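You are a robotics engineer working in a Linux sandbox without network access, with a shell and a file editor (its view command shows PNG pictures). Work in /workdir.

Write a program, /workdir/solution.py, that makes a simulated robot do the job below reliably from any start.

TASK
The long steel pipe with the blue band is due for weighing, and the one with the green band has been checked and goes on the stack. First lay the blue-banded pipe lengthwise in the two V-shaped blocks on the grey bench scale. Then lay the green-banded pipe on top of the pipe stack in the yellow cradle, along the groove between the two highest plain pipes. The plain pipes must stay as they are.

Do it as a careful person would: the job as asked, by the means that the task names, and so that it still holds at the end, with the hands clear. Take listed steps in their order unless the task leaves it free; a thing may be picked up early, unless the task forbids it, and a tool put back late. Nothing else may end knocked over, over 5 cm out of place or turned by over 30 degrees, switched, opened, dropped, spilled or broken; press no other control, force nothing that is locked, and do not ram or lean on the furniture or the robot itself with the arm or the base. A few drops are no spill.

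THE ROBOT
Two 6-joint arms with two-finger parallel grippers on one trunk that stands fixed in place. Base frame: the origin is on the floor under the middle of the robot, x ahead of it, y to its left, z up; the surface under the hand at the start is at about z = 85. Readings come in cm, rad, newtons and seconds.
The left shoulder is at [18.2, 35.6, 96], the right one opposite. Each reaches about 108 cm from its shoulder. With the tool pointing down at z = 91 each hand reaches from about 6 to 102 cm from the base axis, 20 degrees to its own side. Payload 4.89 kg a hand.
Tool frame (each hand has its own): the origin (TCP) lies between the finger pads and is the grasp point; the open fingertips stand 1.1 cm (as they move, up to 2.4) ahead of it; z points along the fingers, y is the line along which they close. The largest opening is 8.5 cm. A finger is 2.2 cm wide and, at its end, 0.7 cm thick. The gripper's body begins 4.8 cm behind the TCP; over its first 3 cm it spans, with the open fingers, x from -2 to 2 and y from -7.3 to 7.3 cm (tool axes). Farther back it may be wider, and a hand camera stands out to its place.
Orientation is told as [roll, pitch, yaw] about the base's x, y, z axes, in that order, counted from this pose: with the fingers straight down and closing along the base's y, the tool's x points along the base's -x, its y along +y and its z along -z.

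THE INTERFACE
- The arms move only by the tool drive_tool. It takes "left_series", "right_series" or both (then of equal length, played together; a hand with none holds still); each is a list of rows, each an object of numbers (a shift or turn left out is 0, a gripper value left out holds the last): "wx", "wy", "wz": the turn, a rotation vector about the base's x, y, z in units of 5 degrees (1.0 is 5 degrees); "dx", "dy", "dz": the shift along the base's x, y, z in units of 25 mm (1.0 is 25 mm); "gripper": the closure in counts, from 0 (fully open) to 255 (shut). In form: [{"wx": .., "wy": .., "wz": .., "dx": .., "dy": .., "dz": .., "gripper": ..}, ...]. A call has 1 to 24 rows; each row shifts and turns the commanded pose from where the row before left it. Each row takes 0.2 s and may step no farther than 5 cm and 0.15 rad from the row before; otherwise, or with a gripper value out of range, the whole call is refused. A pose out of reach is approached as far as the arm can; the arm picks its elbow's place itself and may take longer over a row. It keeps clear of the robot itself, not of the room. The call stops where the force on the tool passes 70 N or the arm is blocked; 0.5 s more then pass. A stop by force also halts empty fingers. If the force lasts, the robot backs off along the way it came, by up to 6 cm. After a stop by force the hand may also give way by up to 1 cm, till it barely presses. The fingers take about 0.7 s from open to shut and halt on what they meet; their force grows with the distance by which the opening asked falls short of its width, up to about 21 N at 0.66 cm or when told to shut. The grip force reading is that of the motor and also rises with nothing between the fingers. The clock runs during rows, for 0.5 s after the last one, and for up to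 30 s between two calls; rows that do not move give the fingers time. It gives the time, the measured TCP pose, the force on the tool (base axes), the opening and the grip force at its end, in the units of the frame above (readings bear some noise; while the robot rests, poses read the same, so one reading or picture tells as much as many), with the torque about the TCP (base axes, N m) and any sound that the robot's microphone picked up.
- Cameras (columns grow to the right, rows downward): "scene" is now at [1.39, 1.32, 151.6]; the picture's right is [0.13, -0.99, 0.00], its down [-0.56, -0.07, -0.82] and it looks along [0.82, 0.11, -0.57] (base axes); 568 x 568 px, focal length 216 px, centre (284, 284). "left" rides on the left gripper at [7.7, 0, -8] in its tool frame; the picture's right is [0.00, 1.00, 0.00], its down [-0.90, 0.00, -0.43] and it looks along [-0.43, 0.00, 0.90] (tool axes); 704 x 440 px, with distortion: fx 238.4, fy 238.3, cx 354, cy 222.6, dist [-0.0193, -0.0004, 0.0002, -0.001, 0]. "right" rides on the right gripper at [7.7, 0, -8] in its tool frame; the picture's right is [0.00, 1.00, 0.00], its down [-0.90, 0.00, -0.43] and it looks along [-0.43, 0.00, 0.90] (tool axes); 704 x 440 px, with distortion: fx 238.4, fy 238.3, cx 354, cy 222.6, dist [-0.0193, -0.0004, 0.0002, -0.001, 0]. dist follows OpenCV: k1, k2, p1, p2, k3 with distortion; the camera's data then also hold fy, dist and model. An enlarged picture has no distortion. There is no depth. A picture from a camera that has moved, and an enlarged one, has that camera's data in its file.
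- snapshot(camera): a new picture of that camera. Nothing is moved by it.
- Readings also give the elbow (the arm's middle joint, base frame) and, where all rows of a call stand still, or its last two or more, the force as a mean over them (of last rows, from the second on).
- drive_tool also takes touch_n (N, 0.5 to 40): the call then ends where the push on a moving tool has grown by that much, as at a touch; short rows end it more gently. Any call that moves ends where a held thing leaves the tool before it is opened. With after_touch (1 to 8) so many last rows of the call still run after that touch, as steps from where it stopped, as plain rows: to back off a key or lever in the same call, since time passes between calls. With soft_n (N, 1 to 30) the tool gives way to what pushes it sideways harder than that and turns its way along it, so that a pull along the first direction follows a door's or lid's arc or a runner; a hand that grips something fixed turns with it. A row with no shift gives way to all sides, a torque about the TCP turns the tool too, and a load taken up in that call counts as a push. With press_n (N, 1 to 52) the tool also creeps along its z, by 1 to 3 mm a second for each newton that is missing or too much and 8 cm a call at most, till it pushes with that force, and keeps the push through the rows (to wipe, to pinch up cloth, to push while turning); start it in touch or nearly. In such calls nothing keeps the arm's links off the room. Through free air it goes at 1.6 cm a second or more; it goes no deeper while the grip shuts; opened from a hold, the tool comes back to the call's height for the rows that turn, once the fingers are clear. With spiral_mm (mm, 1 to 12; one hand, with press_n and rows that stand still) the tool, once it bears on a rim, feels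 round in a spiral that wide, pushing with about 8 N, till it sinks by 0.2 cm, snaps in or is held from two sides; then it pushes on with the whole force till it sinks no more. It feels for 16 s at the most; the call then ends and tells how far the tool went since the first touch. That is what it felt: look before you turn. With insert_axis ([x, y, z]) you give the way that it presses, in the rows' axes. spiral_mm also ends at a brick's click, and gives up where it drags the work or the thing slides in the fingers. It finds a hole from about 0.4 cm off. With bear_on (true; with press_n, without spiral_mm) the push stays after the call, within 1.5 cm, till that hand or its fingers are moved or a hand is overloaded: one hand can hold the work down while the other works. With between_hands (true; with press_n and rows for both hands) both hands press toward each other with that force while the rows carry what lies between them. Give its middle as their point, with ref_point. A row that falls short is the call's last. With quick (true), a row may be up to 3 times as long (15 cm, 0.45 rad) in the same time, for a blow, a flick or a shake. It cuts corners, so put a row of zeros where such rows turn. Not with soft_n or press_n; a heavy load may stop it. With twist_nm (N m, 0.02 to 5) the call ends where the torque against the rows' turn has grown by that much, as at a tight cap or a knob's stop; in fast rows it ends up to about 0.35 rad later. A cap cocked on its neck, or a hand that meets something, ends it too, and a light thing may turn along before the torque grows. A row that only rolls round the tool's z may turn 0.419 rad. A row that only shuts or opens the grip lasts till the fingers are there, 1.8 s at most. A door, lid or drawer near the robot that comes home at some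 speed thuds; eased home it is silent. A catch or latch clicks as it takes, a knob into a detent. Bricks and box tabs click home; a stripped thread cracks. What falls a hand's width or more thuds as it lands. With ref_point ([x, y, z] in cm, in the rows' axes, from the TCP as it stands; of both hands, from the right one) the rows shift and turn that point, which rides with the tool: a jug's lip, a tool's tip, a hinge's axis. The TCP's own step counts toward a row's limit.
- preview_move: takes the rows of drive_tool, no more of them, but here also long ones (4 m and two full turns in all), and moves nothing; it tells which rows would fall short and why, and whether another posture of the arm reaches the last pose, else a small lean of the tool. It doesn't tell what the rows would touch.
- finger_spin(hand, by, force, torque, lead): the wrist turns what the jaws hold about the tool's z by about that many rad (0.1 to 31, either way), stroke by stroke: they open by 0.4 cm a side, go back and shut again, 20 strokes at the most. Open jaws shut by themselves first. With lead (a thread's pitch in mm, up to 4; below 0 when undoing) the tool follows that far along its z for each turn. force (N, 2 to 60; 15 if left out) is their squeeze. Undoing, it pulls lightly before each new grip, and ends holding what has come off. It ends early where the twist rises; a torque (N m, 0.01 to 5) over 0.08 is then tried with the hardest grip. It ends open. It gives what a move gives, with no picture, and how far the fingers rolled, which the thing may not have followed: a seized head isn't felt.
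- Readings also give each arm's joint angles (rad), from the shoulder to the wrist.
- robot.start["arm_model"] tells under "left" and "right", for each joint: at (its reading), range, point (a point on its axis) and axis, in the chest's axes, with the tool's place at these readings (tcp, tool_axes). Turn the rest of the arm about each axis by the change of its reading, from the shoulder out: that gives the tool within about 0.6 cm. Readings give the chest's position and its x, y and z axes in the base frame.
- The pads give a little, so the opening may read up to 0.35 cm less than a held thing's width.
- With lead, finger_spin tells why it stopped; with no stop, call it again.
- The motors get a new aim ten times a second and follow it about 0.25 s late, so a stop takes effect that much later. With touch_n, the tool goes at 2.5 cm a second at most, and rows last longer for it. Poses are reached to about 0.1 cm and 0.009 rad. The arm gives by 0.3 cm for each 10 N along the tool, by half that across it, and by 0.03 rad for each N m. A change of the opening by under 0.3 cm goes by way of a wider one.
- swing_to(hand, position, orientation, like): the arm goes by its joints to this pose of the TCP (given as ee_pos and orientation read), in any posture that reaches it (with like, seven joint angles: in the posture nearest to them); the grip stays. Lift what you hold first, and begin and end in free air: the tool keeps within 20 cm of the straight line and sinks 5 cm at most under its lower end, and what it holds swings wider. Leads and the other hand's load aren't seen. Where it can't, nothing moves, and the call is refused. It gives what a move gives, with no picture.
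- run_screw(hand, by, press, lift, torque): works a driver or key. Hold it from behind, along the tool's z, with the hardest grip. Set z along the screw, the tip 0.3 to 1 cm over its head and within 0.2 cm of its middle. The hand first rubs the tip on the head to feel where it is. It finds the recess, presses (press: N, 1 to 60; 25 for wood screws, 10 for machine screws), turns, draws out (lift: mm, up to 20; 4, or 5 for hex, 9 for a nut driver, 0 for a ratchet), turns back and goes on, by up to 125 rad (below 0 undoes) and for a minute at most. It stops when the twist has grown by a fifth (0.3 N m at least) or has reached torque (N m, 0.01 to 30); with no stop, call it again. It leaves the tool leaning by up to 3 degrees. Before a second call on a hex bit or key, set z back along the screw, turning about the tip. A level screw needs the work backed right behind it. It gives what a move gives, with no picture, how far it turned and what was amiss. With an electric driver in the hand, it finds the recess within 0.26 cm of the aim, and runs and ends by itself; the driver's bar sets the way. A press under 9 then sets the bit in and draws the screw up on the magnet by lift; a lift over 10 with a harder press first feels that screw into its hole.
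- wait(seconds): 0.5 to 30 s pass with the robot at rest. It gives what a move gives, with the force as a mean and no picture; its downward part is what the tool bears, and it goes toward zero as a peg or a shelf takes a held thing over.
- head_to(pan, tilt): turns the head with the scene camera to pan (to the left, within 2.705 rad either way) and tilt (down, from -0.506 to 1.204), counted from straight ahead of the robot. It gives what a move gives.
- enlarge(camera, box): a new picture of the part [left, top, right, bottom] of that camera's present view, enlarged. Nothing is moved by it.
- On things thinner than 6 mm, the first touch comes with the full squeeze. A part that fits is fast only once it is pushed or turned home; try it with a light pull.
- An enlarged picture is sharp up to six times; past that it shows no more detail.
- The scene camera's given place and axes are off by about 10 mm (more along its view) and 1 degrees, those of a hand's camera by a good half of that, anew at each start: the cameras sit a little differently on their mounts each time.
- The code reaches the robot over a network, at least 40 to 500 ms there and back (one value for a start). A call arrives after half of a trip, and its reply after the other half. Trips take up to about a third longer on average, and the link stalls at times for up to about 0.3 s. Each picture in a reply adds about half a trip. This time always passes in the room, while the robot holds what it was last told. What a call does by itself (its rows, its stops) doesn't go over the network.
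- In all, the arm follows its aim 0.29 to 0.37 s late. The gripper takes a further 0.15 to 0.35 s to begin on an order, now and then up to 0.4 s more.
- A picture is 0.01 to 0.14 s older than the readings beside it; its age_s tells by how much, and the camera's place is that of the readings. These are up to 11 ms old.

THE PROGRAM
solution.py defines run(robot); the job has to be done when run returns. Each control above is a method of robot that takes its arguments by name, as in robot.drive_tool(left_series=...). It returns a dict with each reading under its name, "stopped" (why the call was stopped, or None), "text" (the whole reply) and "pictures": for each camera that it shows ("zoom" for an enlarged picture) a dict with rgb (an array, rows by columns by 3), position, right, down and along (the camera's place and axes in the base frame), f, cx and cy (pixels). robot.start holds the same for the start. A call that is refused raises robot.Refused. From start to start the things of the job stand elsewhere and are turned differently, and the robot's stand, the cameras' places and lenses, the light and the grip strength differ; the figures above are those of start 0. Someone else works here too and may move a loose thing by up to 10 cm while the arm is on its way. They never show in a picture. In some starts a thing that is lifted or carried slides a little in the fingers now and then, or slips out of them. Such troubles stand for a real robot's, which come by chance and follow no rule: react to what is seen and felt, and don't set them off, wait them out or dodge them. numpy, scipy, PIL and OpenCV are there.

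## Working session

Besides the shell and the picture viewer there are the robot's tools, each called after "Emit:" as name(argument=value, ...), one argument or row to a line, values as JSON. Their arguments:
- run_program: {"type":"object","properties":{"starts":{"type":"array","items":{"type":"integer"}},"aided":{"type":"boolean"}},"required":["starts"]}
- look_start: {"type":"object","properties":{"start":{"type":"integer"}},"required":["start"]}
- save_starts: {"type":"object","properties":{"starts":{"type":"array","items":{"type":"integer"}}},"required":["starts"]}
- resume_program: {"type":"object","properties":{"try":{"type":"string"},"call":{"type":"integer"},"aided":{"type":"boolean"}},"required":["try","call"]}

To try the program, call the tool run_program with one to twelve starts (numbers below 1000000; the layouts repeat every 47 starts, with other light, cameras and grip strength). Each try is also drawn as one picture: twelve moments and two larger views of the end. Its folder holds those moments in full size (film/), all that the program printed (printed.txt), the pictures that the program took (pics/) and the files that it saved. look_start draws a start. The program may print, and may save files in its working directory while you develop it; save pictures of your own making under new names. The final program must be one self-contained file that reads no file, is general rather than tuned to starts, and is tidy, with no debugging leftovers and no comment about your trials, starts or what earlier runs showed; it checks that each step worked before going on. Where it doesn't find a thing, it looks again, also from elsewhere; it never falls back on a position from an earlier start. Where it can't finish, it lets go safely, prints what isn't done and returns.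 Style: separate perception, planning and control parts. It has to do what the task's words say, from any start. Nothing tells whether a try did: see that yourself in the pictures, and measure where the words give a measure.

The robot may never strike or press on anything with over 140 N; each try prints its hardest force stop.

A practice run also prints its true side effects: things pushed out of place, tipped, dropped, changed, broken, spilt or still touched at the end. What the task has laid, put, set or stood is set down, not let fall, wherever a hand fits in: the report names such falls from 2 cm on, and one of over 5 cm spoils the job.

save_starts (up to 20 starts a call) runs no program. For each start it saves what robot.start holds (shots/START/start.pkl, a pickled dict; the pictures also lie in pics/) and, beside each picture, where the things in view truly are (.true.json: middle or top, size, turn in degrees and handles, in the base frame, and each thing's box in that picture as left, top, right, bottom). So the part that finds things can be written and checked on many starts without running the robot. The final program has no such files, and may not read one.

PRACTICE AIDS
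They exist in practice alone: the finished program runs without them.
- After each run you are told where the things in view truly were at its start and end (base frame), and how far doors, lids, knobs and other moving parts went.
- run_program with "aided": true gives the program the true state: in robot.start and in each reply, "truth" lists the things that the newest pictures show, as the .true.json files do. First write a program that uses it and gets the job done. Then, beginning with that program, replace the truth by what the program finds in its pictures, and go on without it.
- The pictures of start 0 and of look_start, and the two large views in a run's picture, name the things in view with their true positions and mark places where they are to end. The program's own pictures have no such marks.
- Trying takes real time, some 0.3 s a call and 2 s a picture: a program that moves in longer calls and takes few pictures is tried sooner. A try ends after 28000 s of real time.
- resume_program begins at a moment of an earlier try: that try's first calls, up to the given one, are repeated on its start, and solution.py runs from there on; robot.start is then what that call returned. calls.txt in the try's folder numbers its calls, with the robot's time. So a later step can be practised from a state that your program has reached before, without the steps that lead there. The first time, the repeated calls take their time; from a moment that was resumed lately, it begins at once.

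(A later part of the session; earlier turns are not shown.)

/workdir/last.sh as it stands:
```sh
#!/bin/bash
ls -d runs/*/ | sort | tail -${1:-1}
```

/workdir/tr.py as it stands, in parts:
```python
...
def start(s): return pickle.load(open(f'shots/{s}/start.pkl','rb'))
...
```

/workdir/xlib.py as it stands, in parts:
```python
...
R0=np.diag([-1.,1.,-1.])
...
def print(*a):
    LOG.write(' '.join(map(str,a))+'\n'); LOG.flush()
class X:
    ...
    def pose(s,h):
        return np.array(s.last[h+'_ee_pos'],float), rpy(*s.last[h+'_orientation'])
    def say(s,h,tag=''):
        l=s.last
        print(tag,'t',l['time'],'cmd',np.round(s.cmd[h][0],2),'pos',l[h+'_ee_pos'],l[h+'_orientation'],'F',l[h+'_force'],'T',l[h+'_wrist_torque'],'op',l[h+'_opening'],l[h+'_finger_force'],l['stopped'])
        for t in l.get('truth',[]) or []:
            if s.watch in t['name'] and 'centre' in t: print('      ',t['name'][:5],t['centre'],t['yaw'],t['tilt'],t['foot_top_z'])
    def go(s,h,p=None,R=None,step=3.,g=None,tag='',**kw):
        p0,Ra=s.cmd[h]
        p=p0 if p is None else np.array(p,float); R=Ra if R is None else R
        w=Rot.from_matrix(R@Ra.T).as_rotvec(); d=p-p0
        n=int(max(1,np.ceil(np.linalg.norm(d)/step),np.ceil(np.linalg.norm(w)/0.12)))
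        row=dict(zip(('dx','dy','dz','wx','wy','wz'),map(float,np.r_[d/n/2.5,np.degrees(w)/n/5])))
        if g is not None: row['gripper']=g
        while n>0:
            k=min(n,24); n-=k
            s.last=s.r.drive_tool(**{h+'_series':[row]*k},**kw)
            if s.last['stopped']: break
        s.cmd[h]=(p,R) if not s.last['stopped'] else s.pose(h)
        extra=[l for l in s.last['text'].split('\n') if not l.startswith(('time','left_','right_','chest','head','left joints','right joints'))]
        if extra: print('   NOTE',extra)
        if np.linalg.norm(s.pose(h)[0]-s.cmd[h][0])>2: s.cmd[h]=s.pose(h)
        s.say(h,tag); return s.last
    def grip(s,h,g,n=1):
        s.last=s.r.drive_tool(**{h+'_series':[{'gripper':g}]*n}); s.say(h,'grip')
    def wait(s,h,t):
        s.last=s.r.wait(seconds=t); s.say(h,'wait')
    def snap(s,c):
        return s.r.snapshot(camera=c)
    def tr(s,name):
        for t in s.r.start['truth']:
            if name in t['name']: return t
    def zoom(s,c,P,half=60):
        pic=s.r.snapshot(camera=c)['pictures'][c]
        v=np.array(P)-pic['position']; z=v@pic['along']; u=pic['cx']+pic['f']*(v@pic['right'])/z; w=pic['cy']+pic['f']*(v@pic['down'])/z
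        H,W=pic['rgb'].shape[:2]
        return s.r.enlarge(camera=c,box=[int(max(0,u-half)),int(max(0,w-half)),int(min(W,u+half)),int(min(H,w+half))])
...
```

View /workdir/pics/a.png

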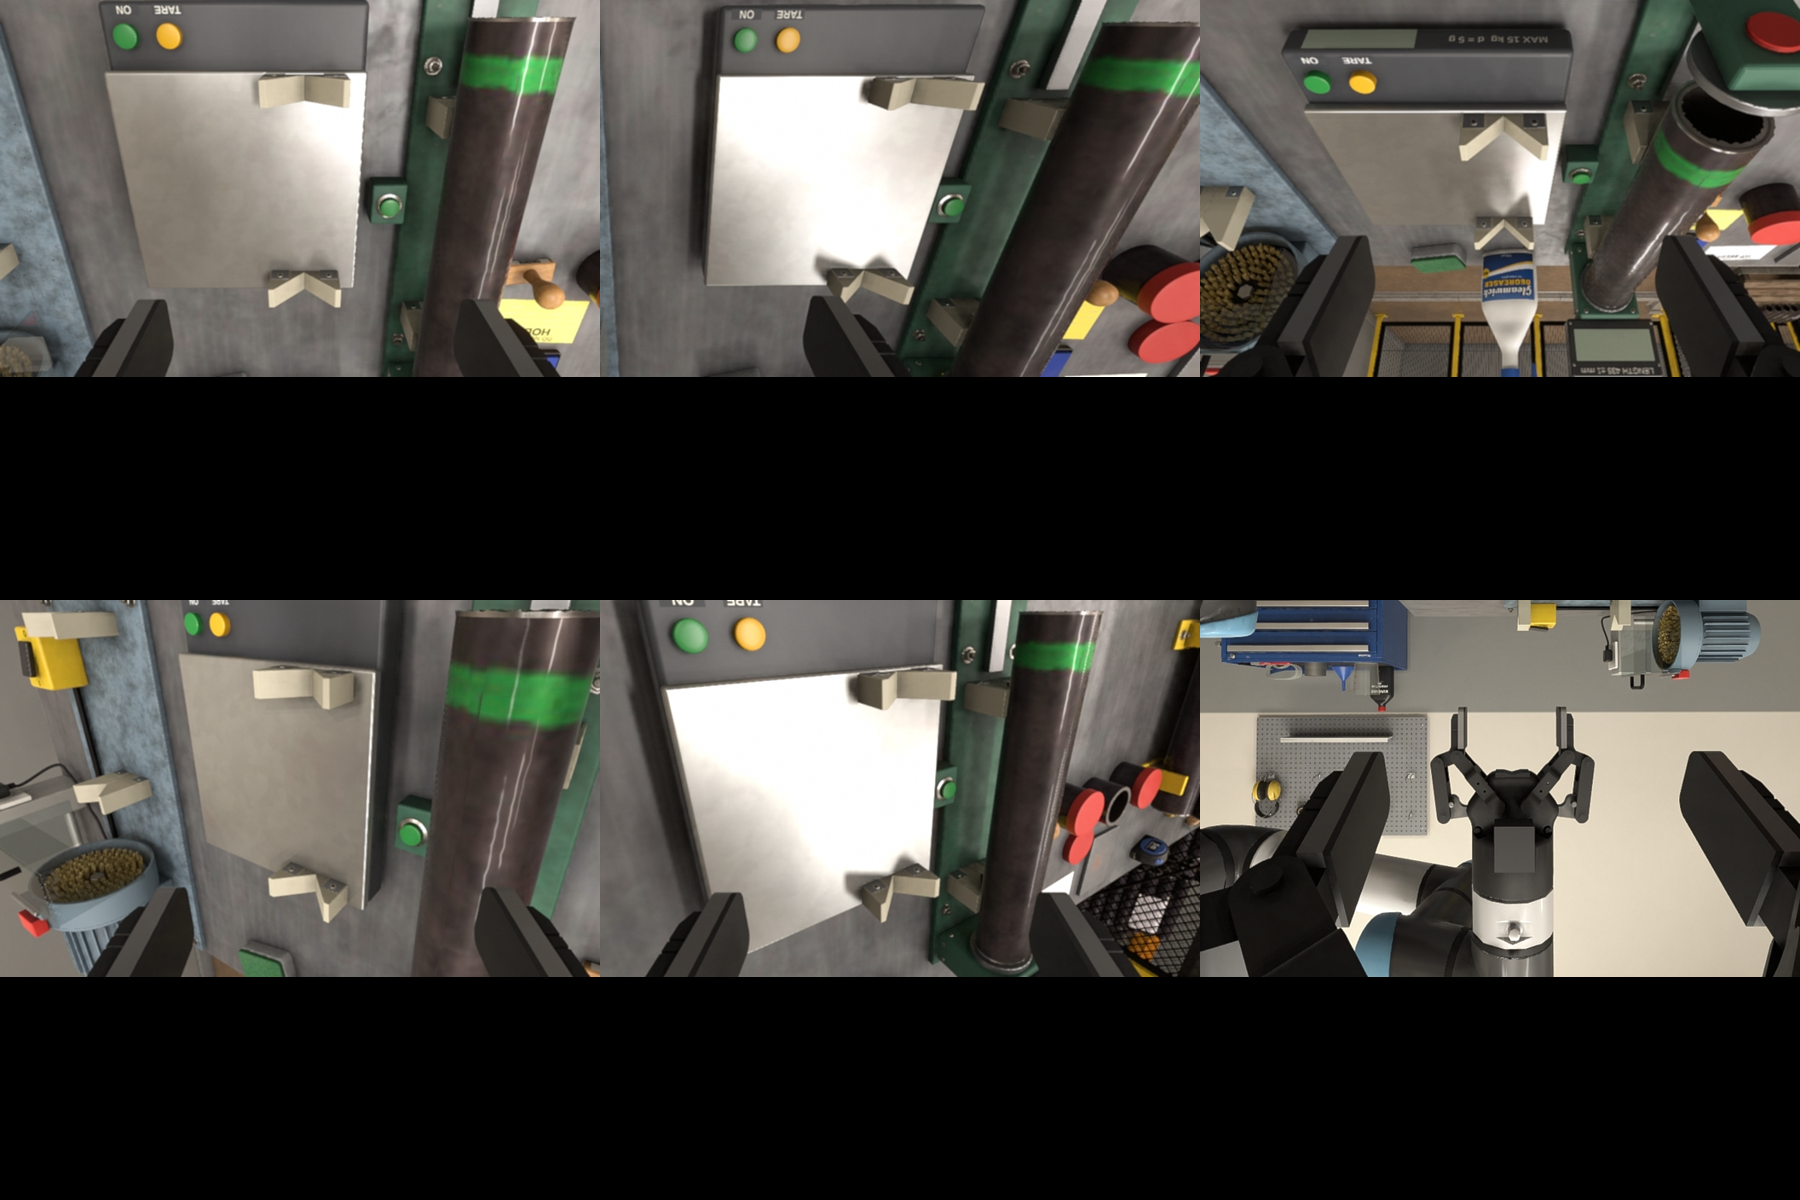

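```bash
cd /workdir; cat > geo.py <<'E'
import json,numpy as np,cv2
from PIL import Image
def cam(path):
    c=json.load(open(path+'.json')); 
    for k in('position','right','down','along'): c[k]=np.array(c[k])
    c['rgb']=np.array(Image.open(path+'.png').convert('RGB')); return c
def ray(c,u,v):
    x,y=(u-c['cx'])/c['f'],(v-c['cy'])/c.get('fy',c['f'])
    if 'dist' in c:
        x,y=cv2.undistortPoints(np.array([[[x,y]]],float),np.eye(3),np.array(c['dist'],float))[0,0]
    d=c['along']+x*c['right']+y*c['down']; return d/np.linalg.norm(d)
def tri(obs):
    A=np.zeros((3,3));b=np.zeros(3)
    for c,u,v in obs:
        d=ray(c,u,v);M=np.eye(3)-np.outer(d,d);A+=M;b+=M@c['position']
    return np.linalg.solve(A,b)
def onz(c,u,v,z):
    d=ray(c,u,v); return c['position']+d*(z-c['position'][2])/d[2]
def proj(c,P):
    v=np.atleast_2d(P)-c['position']; z=v@c['along']; x=v@c['right']/z; y=v@c['down']/z
    if 'dist' in c:
        k=c['dist']; r=x*x+y*y; g=1+k[0]*r+k[1]*r*r+k[4]*r**3
        x,y=x*g+2*k[2]*x*y+k[3]*(r+2*x*x),y*g+k[2]*(r+2*y*y)+2*k[3]*x*y
    return np.c_[c['cx']+c['f']*x,c['cy']+c.get('fy',c['f'])*y]
E
python -c "
from geo import *
d='runs/008_start0/pics/'
C=[cam(d+n+'_zoom') for n in ['004','009','019','023','028','038']]
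k=704/600
def T(*o): return np.round(tri([(C[i],(u-600*(i%3))*k,(v-600*(i//3))*k) for i,u,v in o]),1)
print('nr',T((0,107,72),(1,720,75),(3,180,654),(4,666,688)))
print('nl',T((0,366,73),(1,975,76),(3,376,671),(4,942,665)))
print('fr',T((0,148,287),(1,707,285)))
print('fl',T((0,355,288),(3,363,908)))
print('on',T((0,125,37),(1,745,41),(2,1317,83),(4,690,635)))
print('tare',T((0,168,37),(1,788,41),(2,1362,83),(4,750,634)))
print('key',T((0,388,206),(1,953,206),(2,1580,177),(3,410,834)))
print('Vn R',T((0,260,107),(1,880,110),(2,1466,160)))
print('Vn L',T((0,349,107),(1,977,109),(2,1546,159)))
print('Vf R',T((0,272,306),(2,1478,249),(4,872,921)))
print('Vf L',T((0,339,307),(1,908,304),(2,1531,249),(3,335,921)))
print('stamp',T((0,550,294),(1,1102,293)))
"
python -c "
from PIL import Image
d='runs/008_start0/pics/'
ims=[Image.open(f'{d}/{n}.png') for n in ['008_right','013_right','043_zoom']]
W=Image.new('RGB',(1408,1010))
W.paste(ims[0],(0,0));W.paste(ims[1],(704,0));W.paste(ims[2],(0,440))
W.paste(Image.open(d+'038_zoom.png').crop((250,100,490,290)).resize((720,570),Image.BICUBIC),(600,440))
W.save('pics/a.png')
"
```

```text
nr [ 62.9 -55.5  90. ]
nl [ 62.9 -31.   90.2]
fr [ 87.3 -55.5  90.3]
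fl [ 87.  -30.8  90.5]
on [ 59.8 -53.3  89.7]
tare [ 59.8 -49.3  89.8]
key [ 77.5 -27.3  88.6]
Vn R [ 65.6 -40.8  93.6]
Vn L [ 65.3 -32.9  94.1]
Vf R [ 88.  -40.6  93.3]
Vf L [ 87.5 -32.8  93.7]
stamp [87.7 -7.8 91.3]
```

View /workdir/pics/a.png

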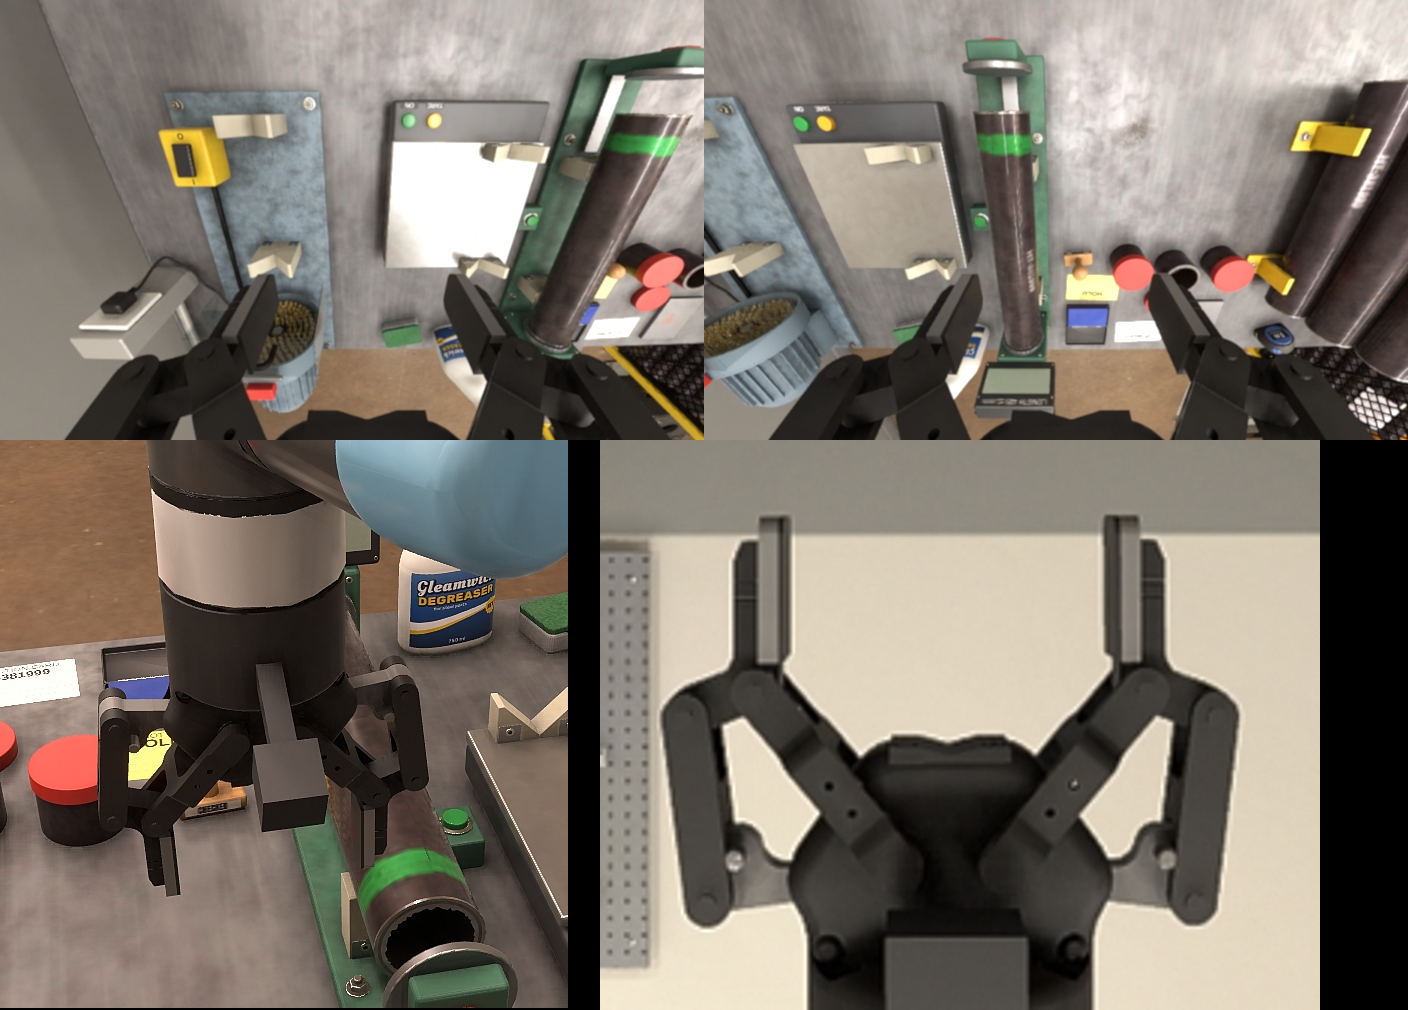

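```bash
cd /workdir; cat > kin.py <<'E'
import numpy as np
from scipy.spatial.transform import Rotation as Rot
UP=np.array([0,0,1.])
class Kin:
    L1,L2,D4,D5,D6=42.5,39.2,13.4,10.0,24.2
    def __init__(s,hand):
        s.m=1. if hand=='right' else -1.
        s.M=np.diag([1,s.m,1.]); s.B=np.array([6,-42,96.])
        s.lo=np.array([-2.967,-1.658,0.035,-1.152,-2.967,-3.054]); s.hi=np.array([2.967,1.955,2.862,4.765,2.967,3.054])
    def fk(s,q):
        q1,q2,q3,q4,q5,q6=q
        e=np.array([np.cos(q1),np.sin(q1),0]);a=np.array([-np.sin(q1),np.cos(q1),0])
        el=s.B+s.L1*(np.sin(q2)*e+np.cos(q2)*UP); w1=el+s.L2*(np.sin(q2+q3)*e+np.cos(q2+q3)*UP)
        t=q2+q3-q4; d=np.cos(t)*e-np.sin(t)*UP; w=-np.cos(t)*UP-np.sin(t)*e
        z=w*np.sin(q5)+a*np.cos(q5); x0=-d; y0=np.cross(z,x0)
        x=x0*np.cos(q6)+y0*np.sin(q6); y=np.cross(z,x)
        w2=w1+s.D4*a; w3=w2+s.D5*d; p=w3+s.D6*z
        R=s.M@np.c_[x,y,z]@s.M
        return s.M@p,R,np.array([s.B,el,w1,w2,w3])@s.M
    def ik(s,p,R,branch):
        p=s.M@p; R=s.M@R@s.M; z=R[:,2]; w3=p-s.D6*z; v=w3-s.B; r=np.hypot(v[0],v[1])
        if r<=s.D4: return None
        q1=np.arctan2(v[1],v[0])-np.arcsin(s.D4/r)
        e=np.array([np.cos(q1),np.sin(q1),0]);a=np.array([-np.sin(q1),np.cos(q1),0])
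        q5=branch*np.arccos(np.clip(z@a,-1,1))
        w=(z-a*(z@a))/np.sin(q5); t=np.arctan2(-w@e,-w@UP); d=np.cos(t)*e-np.sin(t)*UP
        k=v-s.D5*d; h,u=k@e,k[2]; c=(h*h+u*u-s.L1**2-s.L2**2)/(2*s.L1*s.L2)
        if abs(c)>1: return None
        q3=np.arccos(c); q2=np.arctan2(h,u)-np.arctan2(s.L2*np.sin(q3),s.L1+s.L2*c)
        q4=(q2+q3-t-s.lo[3])%(2*np.pi)+s.lo[3]
        x0=-d;y0=np.cross(z,x0); q6=np.arctan2(R[:,0]@y0,R[:,0]@x0)
        q=np.array([q1,q2,q3,q4,q5,q6])
        return q if np.all(q>=s.lo) and np.all(q<=s.hi) else None
def q7(q): return [float(v) for v in (q[0],q[1],0,*q[2:])]
def q6(q): return np.delete(np.array(q),2)
def forkR(yaw,up=0,roll=0,flip=1):
    """tool z horizontal at yaw (deg), tilted up; tool y vertical (flip=+1: up)"""
    yaw,up,roll=np.radians([yaw,up,roll])
    z=np.array([np.cos(yaw)*np.cos(up),np.sin(yaw)*np.cos(up),np.sin(up)]); y=flip*(UP-z*z[2]); y/=np.linalg.norm(y)
    return Rot.from_rotvec(z*roll).as_matrix()@np.c_[np.cross(y,z),y,z]
E
python -c "
from kin import *;from tr import *
d=start(0)
for h in('left','right'):
    k=Kin(h);p,R,P=k.fk(q6(d[h+'_joint angles']));print(p.round(2),d[h+'_ee_pos'],R.round(2).tolist(),k.ik(p,R,1).round(3))
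L=Kin('left');Rr=Kin('right')
for yaw in(-90,-75,-60):
  for f in(1,-1):
    q=L.ik(np.array([79.8,-25,94.4]),forkR(yaw,0,0,f),-1); print(yaw,f,None if q is None else q.round(2))
for xs,ys in[(54,-45.5),(62,-45.5),(74,-57.7),(74,-37.2),(80,-45.5),(87,-45.5),(91,-50.6),(94,-50.6)]:
  o=[]
  for yaw in(55,60,70,80,90,100,110):
    s='--'
    for b in(1,-1):
      q=Rr.ik(np.array([xs,ys,97.7]),forkR(yaw,0,0,1),b)
      if q is not None and np.sin(q[1]+q[2]-q[3])>0: s='q3=%.2f q5=%.2f'%(q[2],q[4])
    o.append(s)
  print(xs,ys,o)
"
cat >> xlib.py <<'E'
def ori(R): return [float(v) for v in Rot.from_matrix(R@R0.T).as_euler('xyz')]
def swing(x,h,p,R,branch):
    q=Kin(h).ik(np.array(p,float),R,branch)
    x.last=x.r.swing_to(hand=h,position=[float(v) for v in p],orientation=ori(R),like=q7(q)); x.cmd[h]=(np.array(p,float),R); x.say(h,'swing'); print('  q',q.round(2),x.last[h+'_joint angles'])
E
cat > mk.sh <<'E'
#!/bin/bash
cat kin.py xlib.py $1 > solution.py
E
chmod +x mk.sh
cat > e1.py <<'E'
def run(robot):
    x=X(robot); x.watch='green'; h='left'
    g=np.array(x.tr('green')['centre'])
    x.go('right',[35,-60,130])
    x.go(h,[55,10,125])
    R=forkR(-70,0,0,1); z=R[:,2]
    swing(x,h,g-z*14+[0,0,18],R,-1)
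    x.go(h,g-z*10); x.snap(h)
    x.go(h,g+z*0.3,step=1,touch_n=10); x.snap(h)
    x.grip(h,255); x.wait(h,1)
    p=x.cmd[h][0]
    x.go(h,p+[0,0,1.5],step=0.4); x.wait(h,1)
    x.go(h,p+[0,0,3],step=0.5); x.wait(h,1);x.snap(h); x.zoom('scene',g,40)
    for t in (-3,-6,-9,-12,-16,-20,-25,-30):
        x.go(h,None,Rot.from_euler('x',-t,degrees=True).as_matrix()@R); x.wait(h,2)
        if x.last[h+'_force'][2]>-20: break
    x.zoom('scene',g,40)
E
./mk.sh e1.py
```

```text
[ 28.32  55.69 130.22] [28.35, 55.7, 130.18] [[-1.0, 0.0, -0.0], [-0.0, 1.0, 0.0], [0.0, 0.0, -1.0]] [-1.087 -0.503  1.503  1.     1.571 -1.087]
[ 36.34 -13.69 130.11] [36.31, -13.7, 130.16] [[-1.0, -0.0, -0.0], [0.0, 1.0, -0.0], [0.0, -0.0, -1.0]] [ 0.422 -0.15   1.292  1.141  1.571  0.422]
-90 1 None
-90 -1 None
-75 1 [ 0.41  1.25  0.44  0.12 -0.67  1.57]
-75 -1 [ 0.41  1.25  0.44  0.12 -0.67 -1.57]
-60 1 [ 0.47  1.11  0.73  0.27 -0.99  1.57]
-60 -1 [ 0.47  1.11  0.73  0.27 -0.99 -1.57]
54 -45.5 ['q3=2.10 q5=0.32', 'q3=2.04 q5=0.39', 'q3=1.91 q5=0.52', 'q3=1.79 q5=0.65', 'q3=1.67 q5=0.77', 'q3=1.54 q5=0.89', 'q3=1.43 q5=1.00']
62 -45.5 ['q3=1.90 q5=0.18', 'q3=1.83 q5=0.25', 'q3=1.70 q5=0.40', 'q3=1.56 q5=0.54', 'q3=1.41 q5=0.68', 'q3=1.27 q5=0.80', 'q3=1.13 q5=0.93']
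74 -57.7 ['q3=1.33 q5=0.18', 'q3=1.24 q5=0.26', 'q3=1.05 q5=0.41', 'q3=0.83 q5=0.56', 'q3=0.56 q5=0.70', '--', '--']
74 -37.2 ['q3=1.64 q5=-0.10', 'q3=1.57 q5=-0.01', 'q3=1.42 q5=0.16', 'q3=1.25 q5=0.32', 'q3=1.06 q5=0.47', 'q3=0.85 q5=0.61', 'q3=0.60 q5=0.75']
80 -45.5 ['q3=1.34 q5=-0.03', 'q3=1.25 q5=0.06', 'q3=1.06 q5=0.22', 'q3=0.84 q5=0.38', 'q3=0.54 q5=0.53', '--', '--']
87 -45.5 ['q3=1.05 q5=-0.09', 'q3=0.94 q5=0.00', 'q3=0.68 q5=0.17', 'q3=0.21 q5=0.33', '--', '--', '--']
91 -50.6 ['q3=0.73 q5=-0.05', 'q3=0.57 q5=0.03', '--', '--', '--', '--', '--']
94 -50.6 ['q3=0.51 q5=-0.08', 'q3=0.22 q5=0.01', '--', '--', '--', '--', '--']
```

Emit:
run_program(
  starts=[3],
  aided=true,
)

```text
start 3: the program ran to its end; ended at 32 s after 20 calls; force stops 0; side effects: rack pipe is still touched; picture: runs/009_start3/film.png
truly, at the start (base frame, cm): blue-marked steel pipe middle [75.8, 45.0, 110.9], turned -90.0 degrees; scale cradle top [61.7, -45.5, 92.3], turned -90.0 degrees; green-marked steel pipe middle [79.8, -25.0, 94.4], turned -90.0 degrees; pipe stack top top [76.0, 45.0, 107.1], turned -90.0 degrees; gauge anvil middle [52.0, -25.0, 93.0], slid to -0.0 (shut 0.0, open 6.2)
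truly, at the end (base frame, cm): blue-marked steel pipe middle [75.8, 45.0, 110.9], turned -90.0 degrees; scale cradle top [61.7, -45.5, 92.3], turned -90.0 degrees; green-marked steel pipe middle [79.8, -25.0, 94.4], turned -90.0 degrees; gauge power key middle [77.5, -32.5, 88.4], slid to -0.0 (shut 0.0, open 0.4); rubber stamp middle [88.0, -13.0, 88.9], turned -85.0 degrees; red end cap middle [88.5, -2.0, 90.5], turned -10.0 degrees; hold ticket middle [97.2, -9.0, 85.0], its own corners [[93.6, -2.5, 85.0], [93.2, -15.2, 85.0], [100.8, -15.5, 85.0], [101.2, -2.8, 85.0]], 100% lying open; gauge anvil middle [52.0, -25.0, 93.0], slid to -0.0 (shut 0.0, open 6.2); ink pad middle [105.8, -10.0, 85.7], turned -90.0 degrees; bench scale middle [59.7, -52.0, 89.6], turned -90.0 degrees; pipe sample ring middle [90.0, 8.5, 88.0], turned -50.0 degrees; degreaser spray middle [112.0, -41.0, 98.5], turned -80.0 degrees; degreaser spray trigger middle [111.4, -37.4, 107.5], turned to -0.0 degrees (shut 0.0, open 20.0); ink pad lid middle [113.1, -10.0, 85.3], turned to -0.0 degrees (shut 180.0, open 0.0); red end cap middle [100.5, 8.0, 85.8], turned -90.0 degrees; scale power key middle [47.2, -62.0, 89.6], slid to -0.0 (shut 0.0, open 0.4)
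truly, parts that move: gauge anvil slides from 0 (shut) to 62 (open) mm: -0 at the start, -0 to -0 on the way, -0 at the end; tare key slides from 0 (shut) to 4 (open) mm: -0 at the start, -0 to -0 on the way, -0 at the end; scale power key slides from 0 (shut) to 4 (open) mm: -0 at the start, -0 to -0 on the way, -0 at the end; gauge power key slides from 0 (shut) to 4 (open) mm: -0 at the start, -0 to -0 on the way, -0 at the end; ink pad lid turns from 180 (shut) to 0 (open) degrees: -0 at the start, -0 to -0 on the way, -0 at the end; degreaser spray trigger turns from 0 (shut) to 20 (open) degrees: -0 at the start, -0 to -0 on the way, -0 at the end
```

```bash
cd /workdir; d=$(./last.sh); cat $d/log.txt | cut -c1-230; ls $d/pics | grep png | tr '\n' ' '
```

```text
 t 3.7 cmd [ 35. -60. 130.] pos [35.06, -60.01, 129.96] [0.002, 0.0, 0.0] F [0.1, 0.0, 0.5] T [0.02, 0.0, -0.02] op 8.52 0.0 None
       green [79.8, -25.0, 94.4] -90.0 32 [89.2, 99.7]
 t 8.4 cmd [ 55.  10. 125.] pos [55.18, 9.7, 124.94] [0.002, 0.0, 0.0] F [0.6, -0.1, 0.3] T [0.03, -0.01, -0.03] op 8.47 0.0 None
       green [79.8, -25.0, 94.4] -90.0 32 [89.2, 99.7]
swing t 11.8 cmd [ 75.01 -11.84 112.4 ] pos [75.0, -11.85, 112.36] [1.572, -0.003, -2.793] F [0.2, 0.0, 0.2] T [-0.02, -0.01, -0.03] op 8.47 0.2 None
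       green [79.8, -25.0, 94.4] -90.0 32 [89.2, 99.7]
  q [ 0.28  0.72  0.99  0.14 -0.62  1.57] [0.276, 0.721, 0.0, 0.993, 0.148, -0.625, 1.578]
 t 13.9 cmd [ 76.38 -15.6   94.4 ] pos [76.34, -15.46, 94.42] [1.574, -0.003, -2.793] F [0.4, 1.1, -0.2] T [-0.03, -0.03, -0.01] op 8.47 0.1 None
       green [79.8, -25.0, 94.4] -90.0 32 [89.2, 99.7]
 t 18.8 cmd [ 79.9  -25.28  94.4 ] pos [80.02, -25.3, 94.48] [1.573, -0.004, -2.793] F [0.2, 0.6, 0.8] T [0.03, 0.0, 0.01] op 8.47 0.0 None
       green [79.8, -25.0, 94.4] -90.0 32 [89.2, 99.7]
grip t 21.0 cmd [ 79.9  -25.28  94.4 ] pos [79.97, -25.28, 94.4] [1.569, -0.002, -2.793] F [0.3, 1.0, 0.2] T [-0.21, -0.58, -0.04] op 7.62 23.4 None
       green [79.8, -25.0, 94.4] -90.0 32 [89.2, 99.7]
wait t 22.6 cmd [ 79.9  -25.28  94.4 ] pos [79.97, -25.27, 94.4] [1.567, 0.002, -2.794] F [2.1, -2.8, 0.0] T [0.34, 0.37, 0.06] op 7.62 23.5 None
       green [79.8, -25.0, 94.4] -90.0 31 [89.2, 99.6]
 t 24.1 cmd [ 79.9  -25.28  95.9 ] pos [80.03, -25.27, 94.46] [1.565, -0.007, -2.792] F [-0.4, 0.5, -39.9] T [-0.09, -0.15, 0.02] op 7.62 23.5 None
       green [79.9, -25.0, 94.4] -90.0 31 [89.2, 99.7]
wait t 25.6 cmd [ 79.9  -25.28  95.9 ] pos [80.04, -25.28, 94.49] [1.564, -0.009, -2.793] F [-0.3, 0.1, -40.9] T [-0.1, -0.12, 0.04] op 7.62 24.1 None
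       green [79.9, -25.0, 94.5] -90.0 31 [89.2, 99.8]
   NOTE ['stopped in row 3 (left hand): the held thing left the tool; the commanded pose is now the measured one']
 t 26.7 cmd [ 80.   -25.29  94.43] pos [80.0, -25.29, 94.43] [1.571, -0.005, -2.793] F [0.1, 2.1, -21.3] T [0.16, -0.11, -0.14] op 7.62 23.8 stopped in row 3 (left hand): the held thing left the tool; the commanded pose is now the
       green [79.8, -25.0, 94.4] -90.0 31 [89.2, 99.6]
wait t 28.2 cmd [ 80.   -25.29  94.43] pos [80.0, -25.28, 94.42] [1.564, -0.004, -2.793] F [2.2, -1.4, -19.3] T [0.18, -0.03, -0.23] op 7.62 24.1 None
       green [79.8, -25.0, 94.4] -90.0 30 [89.2, 99.6]
 t 29.4 cmd [ 80.   -25.29  94.43] pos [80.0, -25.3, 94.42] [1.522, 0.012, -2.793] F [-0.4, 3.0, -20.5] T [-0.31, -0.2, 0.31] op 7.62 23.7 None
       green [79.8, -25.0, 94.4] -90.0 28 [89.3, 99.6]
wait t 31.9 cmd [ 80.   -25.29  94.43] pos [79.99, -25.28, 94.42] [1.516, 0.016, -2.792] F [1.0, -2.3, -17.8] T [-0.52, -0.26, -0.21] op 7.62 23.5 None
       green [79.8, -25.0, 94.4] -90.0 28 [89.3, 99.6]
000_left.png 000_right.png 000_scene.png 007_left.png 009_left.png 018_left.png 019_scene.png 020_zoom.png 023_scene.png 024_zoom.png 
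```

```bash
cd /workdir; cat > mont.py <<'E'
import sys,glob
from PIL import Image
d=sys.argv[1]; H=int(sys.argv[2]); ims=[]
for n in sys.argv[3:]:
    im=Image.open(glob.glob(f'{d}/{n}*.png')[0]).convert('RGB'); ims.append(im.resize((int(im.width*H/im.height),H),Image.LANCZOS))
rows=[[]];w=0
for im in ims:
    if w+im.width>1500: rows.append([]);w=0
    rows[-1].append(im);w+=im.width
W=Image.new('RGB',(max(sum(i.width for i in r) for r in rows),H*len(rows)))
for j,r in enumerate(rows):
    x=0
    for im in r: W.paste(im,(x,j*H)); x+=im.width
W.save('pics/a.png')
E
python mont.py runs/009_start3/pics 380 018 020 024
```

```text
(no output)
```

View /workdir/pics/a.png

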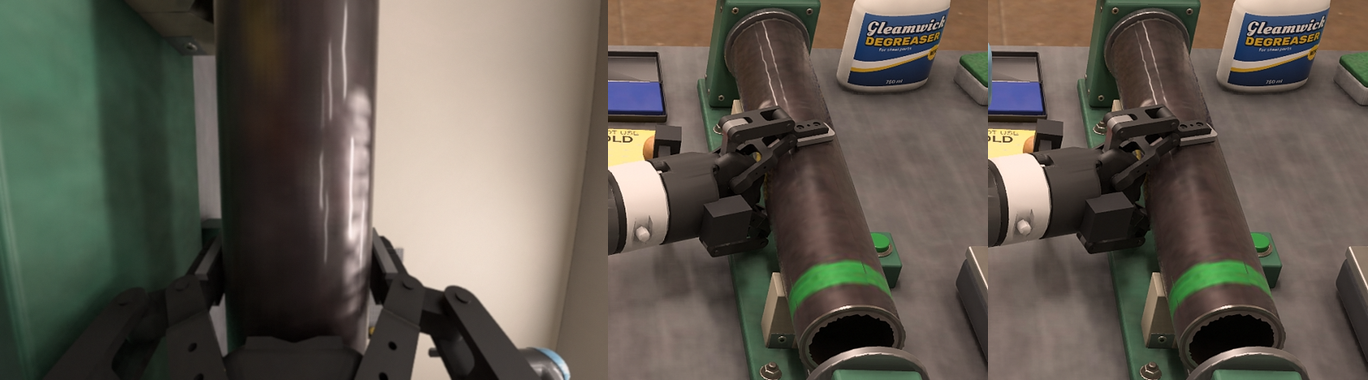

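```bash
cd /workdir; python - <<'E'
s=open('xlib.py').read()
s=s.replace("""'pos',l[h+'_ee_pos'],l[h+'_orientation'],'F'""","""'pos',l[h+'_ee_pos'],'dw',np.round(np.degrees(Rot.from_matrix(s.pose(h)[1]@s.cmd[h][1].T).as_rotvec()),1),'F'""")
s=s.replace("l[h+'_finger_force'],l['stopped'])","l[h+'_finger_force'],[(t['centre'],t['yaw'],t['tilt'],t['foot_top_z']) for t in l.get('truth',[]) if s.watch in t['name']])")
a=s.index("        for t in l.get('truth',[]) or []:"); b=s.index("    def go(")
s=s[:a]+s[b:]
s=s.replace("print('   NOTE',extra)","print('   NOTE',str(extra)[:150])")
open('xlib.py','w').write(s)
E
cat > e1.py <<'E'
def run(robot):
    x=X(robot); x.watch='green'; h='left'
    g=np.array(x.tr('green')['centre'])
    x.go('right',[35,-60,130])
    x.go(h,[55,10,125])
    R=forkR(-70,0,0,1); z=R[:,2]
    swing(x,h,g-z*14+[0,0,18],R,-1)
    x.go(h,g-z*10)
    p=g+z*0.3
    x.go(h,p,step=1)
    for grip in (0,255):
        x.grip(h,grip)
        for k in range(3):
            if not x.go(h,p+[0,0,4],step=0.4)['stopped']: break
        x.wait(h,2); x.zoom('scene',g,40)
        if grip==0:
            x.go(h,p,R,step=0.5)
    for t in (3,6,9,12,16,20,25,30):
        x.go(h,None,Rot.from_euler('x',t,degrees=True).as_matrix()@R,tag=str(t)); x.wait(h,2)
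        if x.last[h+'_force'][2]>-20: break
    x.zoom('scene',g,40)
E
./mk.sh e1.py
```

```text
(no output)
```

Emit:
run_program(
  starts=[3],
  aided=true,
)

```text
start 3: the program ran to its end; ended at 61 s after 34 calls; force stops 0; side effects: rack pipe is still touched; picture: runs/010_start3/film.png
truly, at the start (base frame, cm): blue-marked steel pipe middle [75.8, 45.0, 110.9], turned -90.0 degrees; scale cradle top [61.7, -45.5, 92.3], turned -90.0 degrees; green-marked steel pipe middle [79.8, -25.0, 94.4], turned -90.0 degrees; pipe stack top top [76.0, 45.0, 107.1], turned -90.0 degrees; gauge anvil middle [52.0, -25.0, 93.0], slid to -0.0 (shut 0.0, open 6.2)
truly, at the end (base frame, cm): blue-marked steel pipe middle [75.8, 45.0, 110.9], turned -90.0 degrees; scale cradle top [61.7, -45.5, 92.3], turned -90.0 degrees; green-marked steel pipe middle [79.5, -25.2, 96.8], turned -90.0 degrees; gauge power key middle [77.5, -32.5, 88.4], slid to -0.0 (shut 0.0, open 0.4); rubber stamp middle [88.0, -13.0, 88.9], turned -85.0 degrees; red end cap middle [88.5, -2.0, 90.5], turned -10.0 degrees; pipe sample ring middle [88.5, -2.0, 88.0], turned -10.0 degrees; hold ticket middle [97.2, -9.0, 85.0], its own corners [[93.6, -2.5, 85.0], [93.2, -15.2, 85.0], [100.8, -15.5, 85.0], [101.2, -2.8, 85.0]], 100% lying open; gauge anvil middle [52.0, -25.0, 93.0], slid to -0.0 (shut 0.0, open 6.2); ink pad middle [105.8, -10.0, 85.7], turned -90.0 degrees; bench scale middle [59.7, -52.0, 89.6], turned -90.0 degrees; degreaser spray trigger middle [111.4, -37.4, 107.5], turned to -0.0 degrees (shut 0.0, open 20.0); degreaser spray middle [112.0, -41.0, 98.5], turned -80.0 degrees; pipe sample ring middle [90.0, 8.5, 88.0], turned -50.0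 degrees; ink pad lid middle [113.1, -10.0, 85.3], turned to -0.0 degrees (shut 180.0, open 0.0); red end cap middle [100.5, 8.0, 85.8], turned -90.0 degrees
truly, parts that move: gauge anvil slides from 0 (shut) to 62 (open) mm: -0 at the start, -0 to -0 on the way, -0 at the end; tare key slides from 0 (shut) to 4 (open) mm: -0 at the start, -0 to -0 on the way, -0 at the end; scale power key slides from 0 (shut) to 4 (open) mm: -0 at the start, -0 to -0 on the way, -0 at the end; gauge power key slides from 0 (shut) to 4 (open) mm: -0 at the start, -0 to -0 on the way, -0 at the end; ink pad lid turns from 180 (shut) to 0 (open) degrees: -0 at the start, -0 to -0 on the way, -0 at the end; degreaser spray trigger turns from 0 (shut) to 20 (open) degrees: -0 at the start, -0 to -0 on the way, -0 at the end
```

```bash
cd /workdir; d=$(./last.sh); tail -n +6 $d/log.txt | cut -c1-230; ls $d/pics | grep zoom.png | tr '\n' ' '
```

```text
 t 16.9 cmd [ 79.9  -25.28  94.4 ] pos [79.98, -25.31, 94.45] dw [ 0.  -0.1 -0. ] F [-0.2, -0.5, -0.3] T [0.0, -0.01, -0.01] op 8.47 0.1 [([79.8, -25.0, 94.4], -90.0, 32, [89.2, 99.7])]
grip t 17.8 cmd [ 79.9  -25.28  94.4 ] pos [79.98, -25.3, 94.44] dw [-0. -0. -0.] F [0.3, 0.3, 0.1] T [0.0, 0.01, -0.02] op 8.47 0.1 [([79.8, -25.0, 94.4], -90.0, 32, [89.2, 99.7])]
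 t 20.5 cmd [ 79.9  -25.28  98.4 ] pos [80.06, -25.3, 96.94] dw [0.1 0.5 0. ] F [0.3, -0.3, -46.9] T [-0.13, -0.1, -0.02] op 8.57 1.0 [([79.9, -25.1, 96.4], -90.0, 31, [91.1, 101.8])]
wait t 23.1 cmd [ 79.9  -25.28  98.4 ] pos [80.06, -25.3, 96.94] dw [0.1 0.5 0. ] F [0.0, 0.2, -46.5] T [-0.11, -0.07, 0.01] op 8.57 0.6 [([79.9, -25.1, 96.4], -90.0, 31, [91.1, 101.7])]
 t 25.5 cmd [ 79.9  -25.28  94.4 ] pos [79.94, -25.23, 94.86] dw [-0.  -0.3  0.1] F [-1.9, 3.5, -7.5] T [0.15, 0.16, -0.02] op 8.57 0.4 [([79.8, -25.0, 94.4], -90.0, 31, [89.2, 99.6])]
grip t 27.5 cmd [ 79.9  -25.28  94.4 ] pos [79.94, -25.07, 94.39] dw [0.4 0.1 0.2] F [-0.2, 3.7, -10.4] T [-0.35, 0.14, -0.1] op 7.61 22.9 [([79.8, -25.0, 94.4], -90.0, 30, [89.2, 99.6])]
 t 30.2 cmd [ 79.9  -25.28  98.4 ] pos [80.15, -25.42, 96.79] dw [0.2 0.5 0.1] F [0.3, 0.0, -45.8] T [-0.06, -0.09, -0.02] op 7.61 23.6 [([80.0, -25.3, 96.8], -90.0, 31, [91.4, 102.1])]
wait t 32.8 cmd [ 79.9  -25.28  98.4 ] pos [80.15, -25.42, 96.79] dw [0.2 0.5 0.1] F [0.3, 0.6, -47.2] T [-0.05, -0.08, 0.0] op 7.61 23.9 [([80.0, -25.3, 96.8], -90.0, 31, [91.4, 102.1])]
3 t 34.0 cmd [ 79.9  -25.28  98.4 ] pos [80.11, -25.42, 96.75] dw [0.3 0.8 0. ] F [0.1, -0.2, -47.3] T [-0.04, -0.13, -0.03] op 7.61 24.0 [([80.0, -25.3, 96.7], -90.0, 27, [91.4, 102.0])]
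wait t 36.5 cmd [ 79.9  -25.28  98.4 ] pos [80.06, -25.36, 96.81] dw [0.3 0.8 0. ] F [-0.4, -0.1, -46.3] T [-0.05, -0.05, 0.01] op 7.61 23.8 [([79.9, -25.3, 96.8], -90.0, 27, [91.5, 102.1])]
6 t 37.4 cmd [ 79.9  -25.28  98.4 ] pos [80.09, -25.39, 96.86] dw [0.2 0.4 0. ] F [-0.3, 0.4, -46.9] T [0.02, -0.07, 0.03] op 7.61 23.9 [([80.0, -25.4, 96.8], -90.0, 24, [91.8, 101.9])]
wait t 40.0 cmd [ 79.9  -25.28  98.4 ] pos [80.1, -25.44, 96.88] dw [0.2 0.4 0. ] F [-0.3, 0.0, -46.8] T [-0.06, -0.07, 0.01] op 7.61 23.4 [([80.0, -25.4, 96.8], -90.0, 24, [91.8, 101.9])]
9 t 40.9 cmd [ 79.9  -25.28  98.4 ] pos [79.95, -25.35, 96.84] dw [0.2 0.5 0. ] F [0.1, -0.1, -47.0] T [0.02, -0.07, 0.0] op 7.61 24.1 [([79.8, -25.3, 96.8], -90.0, 20, [91.8, 101.8])]
wait t 43.4 cmd [ 79.9  -25.28  98.4 ] pos [79.98, -25.34, 96.84] dw [0.1 0.4 0.2] F [-0.1, -0.7, -47.1] T [0.0, -0.06, -0.02] op 7.61 23.7 [([79.8, -25.3, 96.8], -90.0, 20, [91.9, 101.8])]
   NOTE ['left hand out of reach, approached as far as the arm can: row 1 (row 1: joint 3 at its end (1 is at the shoulder); short by 0.1 cm and 0.052 rad)']
12 t 44.3 cmd [ 79.9  -25.28  98.4 ] pos [79.98, -25.34, 96.84] dw [-2.9  0.4  0.2] F [-0.5, -0.5, -47.2] T [0.05, -0.09, 0.02] op 7.61 24.0 [([79.8, -25.3, 96.8], -90.0, 20, [91.9, 101.8])]
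wait t 46.9 cmd [ 79.9  -25.28  98.4 ] pos [79.98, -25.34, 96.84] dw [-2.9  0.4  0.2] F [0.7, -0.1, -46.6] T [-0.04, -0.09, -0.01] op 7.61 23.5 [([79.8, -25.3, 96.8], -90.0, 20, [91.9, 101.8])]
   NOTE ['left hand out of reach, approached as far as the arm can: row 1 (row 1: joint 3 at its end (1 is at the shoulder); short by 0.1 cm and 0.07 rad)']
16 t 47.8 cmd [ 79.9  -25.28  98.4 ] pos [79.92, -25.27, 96.78] dw [-6.6  0.5  0.1] F [-0.2, 0.1, -47.4] T [0.01, -0.09, -0.01] op 7.61 23.5 [([79.8, -25.3, 96.8], -90.0, 20, [91.8, 101.7])]
wait t 50.4 cmd [ 79.9  -25.28  98.4 ] pos [79.92, -25.27, 96.78] dw [-6.6  0.5  0.1] F [0.1, 0.1, -46.6] T [0.05, -0.1, -0.01] op 7.61 23.9 [([79.8, -25.3, 96.8], -90.0, 20, [91.8, 101.7])]
   NOTE ['left hand out of reach, approached as far as the arm can: row 1 (row 1: joint 3 at its end (1 is at the shoulder); short by 0.1 cm and 0.07 rad)']
20 t 51.3 cmd [ 79.9  -25.28  98.4 ] pos [79.87, -25.21, 96.84] dw [-10.3   0.5   0.2] F [-0.3, -0.2, -46.8] T [0.0, -0.05, 0.03] op 7.61 23.7 [([79.7, -25.2, 96.8], -90.0, 20, [91.9, 101.8])]
wait t 53.8 cmd [ 79.9  -25.28  98.4 ] pos [79.87, -25.21, 96.84] dw [-10.3   0.5   0.2] F [0.7, 0.0, -46.8] T [0.03, -0.06, -0.02] op 7.61 24.2 [([79.7, -25.2, 96.8], -90.0, 20, [91.9, 101.8])]
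   NOTE ['left hand out of reach, approached as far as the arm can: row 1 (row 1: joint 3 at its end (1 is at the shoulder); short by 0.1 cm and 0.07 rad)']
25 t 54.7 cmd [ 79.9  -25.28  98.4 ] pos [79.78, -25.17, 96.84] dw [-14.4   0.    0.6] F [-0.2, 0.3, -47.0] T [0.0, -0.06, 0.01] op 7.61 24.1 [([79.6, -25.2, 96.8], -90.0, 19, [91.9, 101.7])]
wait t 57.3 cmd [ 79.9  -25.28  98.4 ] pos [79.78, -25.17, 96.85] dw [-14.4   0.    0.6] F [-0.1, 0.3, -47.5] T [0.02, -0.09, 0.02] op 7.61 24.1 [([79.6, -25.2, 96.8], -90.0, 19, [91.9, 101.7])]
   NOTE ['left hand out of reach, approached as far as the arm can: row 1 (row 1: joint 3 at its end (1 is at the shoulder); short by 0.2 cm and 0.087 rad)']
30 t 58.2 cmd [ 79.9  -25.28  98.4 ] pos [79.64, -25.15, 96.81] dw [-19.1  -0.1   0.6] F [-0.2, 0.1, -47.0] T [0.0, -0.1, -0.02] op 7.61 23.9 [([79.5, -25.2, 96.8], -90.0, 18, [91.9, 101.7])]
wait t 60.7 cmd [ 79.9  -25.28  98.4 ] pos [79.65, -25.15, 96.81] dw [-19.1  -0.1   0.6] F [-0.4, -0.5, -46.7] T [0.04, -0.07, 0.0] op 7.61 23.6 [([79.5, -25.2, 96.8], -90.0, 18, [91.9, 101.7])]
013_zoom.png 020_zoom.png 042_zoom.png 
```

```bash
cd /workdir; cat > e1.py <<'E'
def rx(a): return Rot.from_euler('x',a,degrees=True).as_matrix()
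def rz(a): return Rot.from_euler('z',a,degrees=True).as_matrix()
def ry(a): return Rot.from_euler('y',a,degrees=True).as_matrix()
def run(robot):
    x=X(robot); x.watch='green'; h='left'
    g=np.array(x.tr('green')['centre'])
    print('TWIST')
    p=g+[-17,0,-0.3]
    x.go('right',p+[0,0,12]); x.go('right',p,step=1)
    for a in (12,16,18,20,22):
        x.go('right',None,rz(a)@R0,tag=str(a))
    x.go('right',p+[0,0,2.5],step=0.5); x.wait('right',1); x.zoom('scene',g,40)
    x.go('right',p,step=0.5); x.go('right',p,R0); x.go('right',p+[0,0,15])
    x.go('right',[35,-60,130])
    x.go(h,[55,10,125])
    R=forkR(-62,0,0,1); z=R[:,2]
    swing(x,h,g-z*14+[0,0,18],R,-1)
    x.go(h,g-z*10)
    p=g+z*0.0
    x.go(h,p,step=1)
    x.grip(h,255)
    for k in range(3):
        if not x.go(h,p+[0,0,4],step=0.4)['stopped']: break
    for t in (8,12,16,20,25,30,35,40,50):
        x.go(h,None,rx(t)@R,tag=str(t)); x.wait(h,2)
        if x.last[h+'_force'][2]>-20: break
    x.zoom('scene',g,40)
E
./mk.sh e1.py
```

```text
(no output)
```

Emit:
run_program(
  starts=[32],
  aided=true,
)

```text
start 32: the program ran to its end; ended at 59 s after 33 calls; force stops 0; side effects: green-marked steel pipe was let fall 4 cm into its place; picture: runs/011_start32/film.png
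truly, at the start (base frame, cm): blue-marked steel pipe middle [75.8, 50.0, 110.9], turned -90.0 degrees; scale cradle top [54.7, -40.5, 92.3], turned -90.0 degrees; green-marked steel pipe middle [79.8, -20.0, 94.4], turned -90.0 degrees; pipe stack top top [76.0, 50.0, 107.1], turned -90.0 degrees
truly, at the end (base frame, cm): blue-marked steel pipe middle [75.8, 50.0, 110.9], turned -90.0 degrees; scale cradle top [54.8, -40.9, 92.3], turned -91.0 degrees; green-marked steel pipe middle [79.2, -24.5, 92.6], turned -55.0 degrees; rubber stamp middle [88.0, -8.0, 88.9], turned -85.0 degrees; red end cap middle [88.5, 3.0, 90.5], turned -10.0 degrees; pipe sample ring middle [88.5, 3.0, 88.0], turned -10.0 degrees; hold ticket middle [97.2, -4.0, 85.0], its own corners [[93.6, 2.5, 85.0], [93.2, -10.2, 85.0], [100.8, -10.5, 85.0], [101.2, 2.2, 85.0]], 100% lying open; gauge anvil middle [52.0, -20.0, 93.0], slid to -0.0 (shut 0.0, open 6.2); ink pad middle [105.8, -5.0, 85.7], turned -90.0 degrees; degreaser spray middle [112.0, -36.0, 98.5], turned -80.0 degrees; pipe sample ring middle [90.0, 13.5, 88.0], turned -50.0 degrees; ink pad lid middle [113.1, -5.0, 85.3], turned to -0.0 degrees (shut 180.0, open 0.0); bench scale middle [52.7, -47.4, 89.6], turned -91.0 degrees; scale power key middle [40.1, -57.2, 89.6], slid to -0.0 (shut 0.0, open 0.4); red end cap middle [100.5, 13.0, 85.8], turned -90.0 degrees; tare key middle [40.1, -53.2, 89.6], slid to -0.0 (shut 0.0, open 0.4)
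truly, parts that move: gauge anvil slides from 0 (shut) to 62 (open) mm: -0 at the start, -0 to -0 on the way, -0 at the end; gauge power key slides from 0 (shut) to 4 (open) mm: -0 at the start, -0 to 3.3 on the way, 3.3 at the end; tare key slides from 0 (shut) to 4 (open) mm: -0 at the start, -0 to -0 on the way, -0 at the end; left bench drawer slides from 0 (shut) to 340 (open) mm: 0 at the start, 0 to 0 on the way, 0 at the end; scale power key slides from 0 (shut) to 4 (open) mm: -0 at the start, -0 to -0 on the way, -0 at the end; ink pad lid turns from 180 (shut) to 0 (open) degrees: -0 at the start, -0 to -0 on the way, -0 at the end; degreaser spray trigger turns from 0 (shut) to 20 (open) degrees: -0 at the start, -0 to -0 on the way, -0 at the end
```

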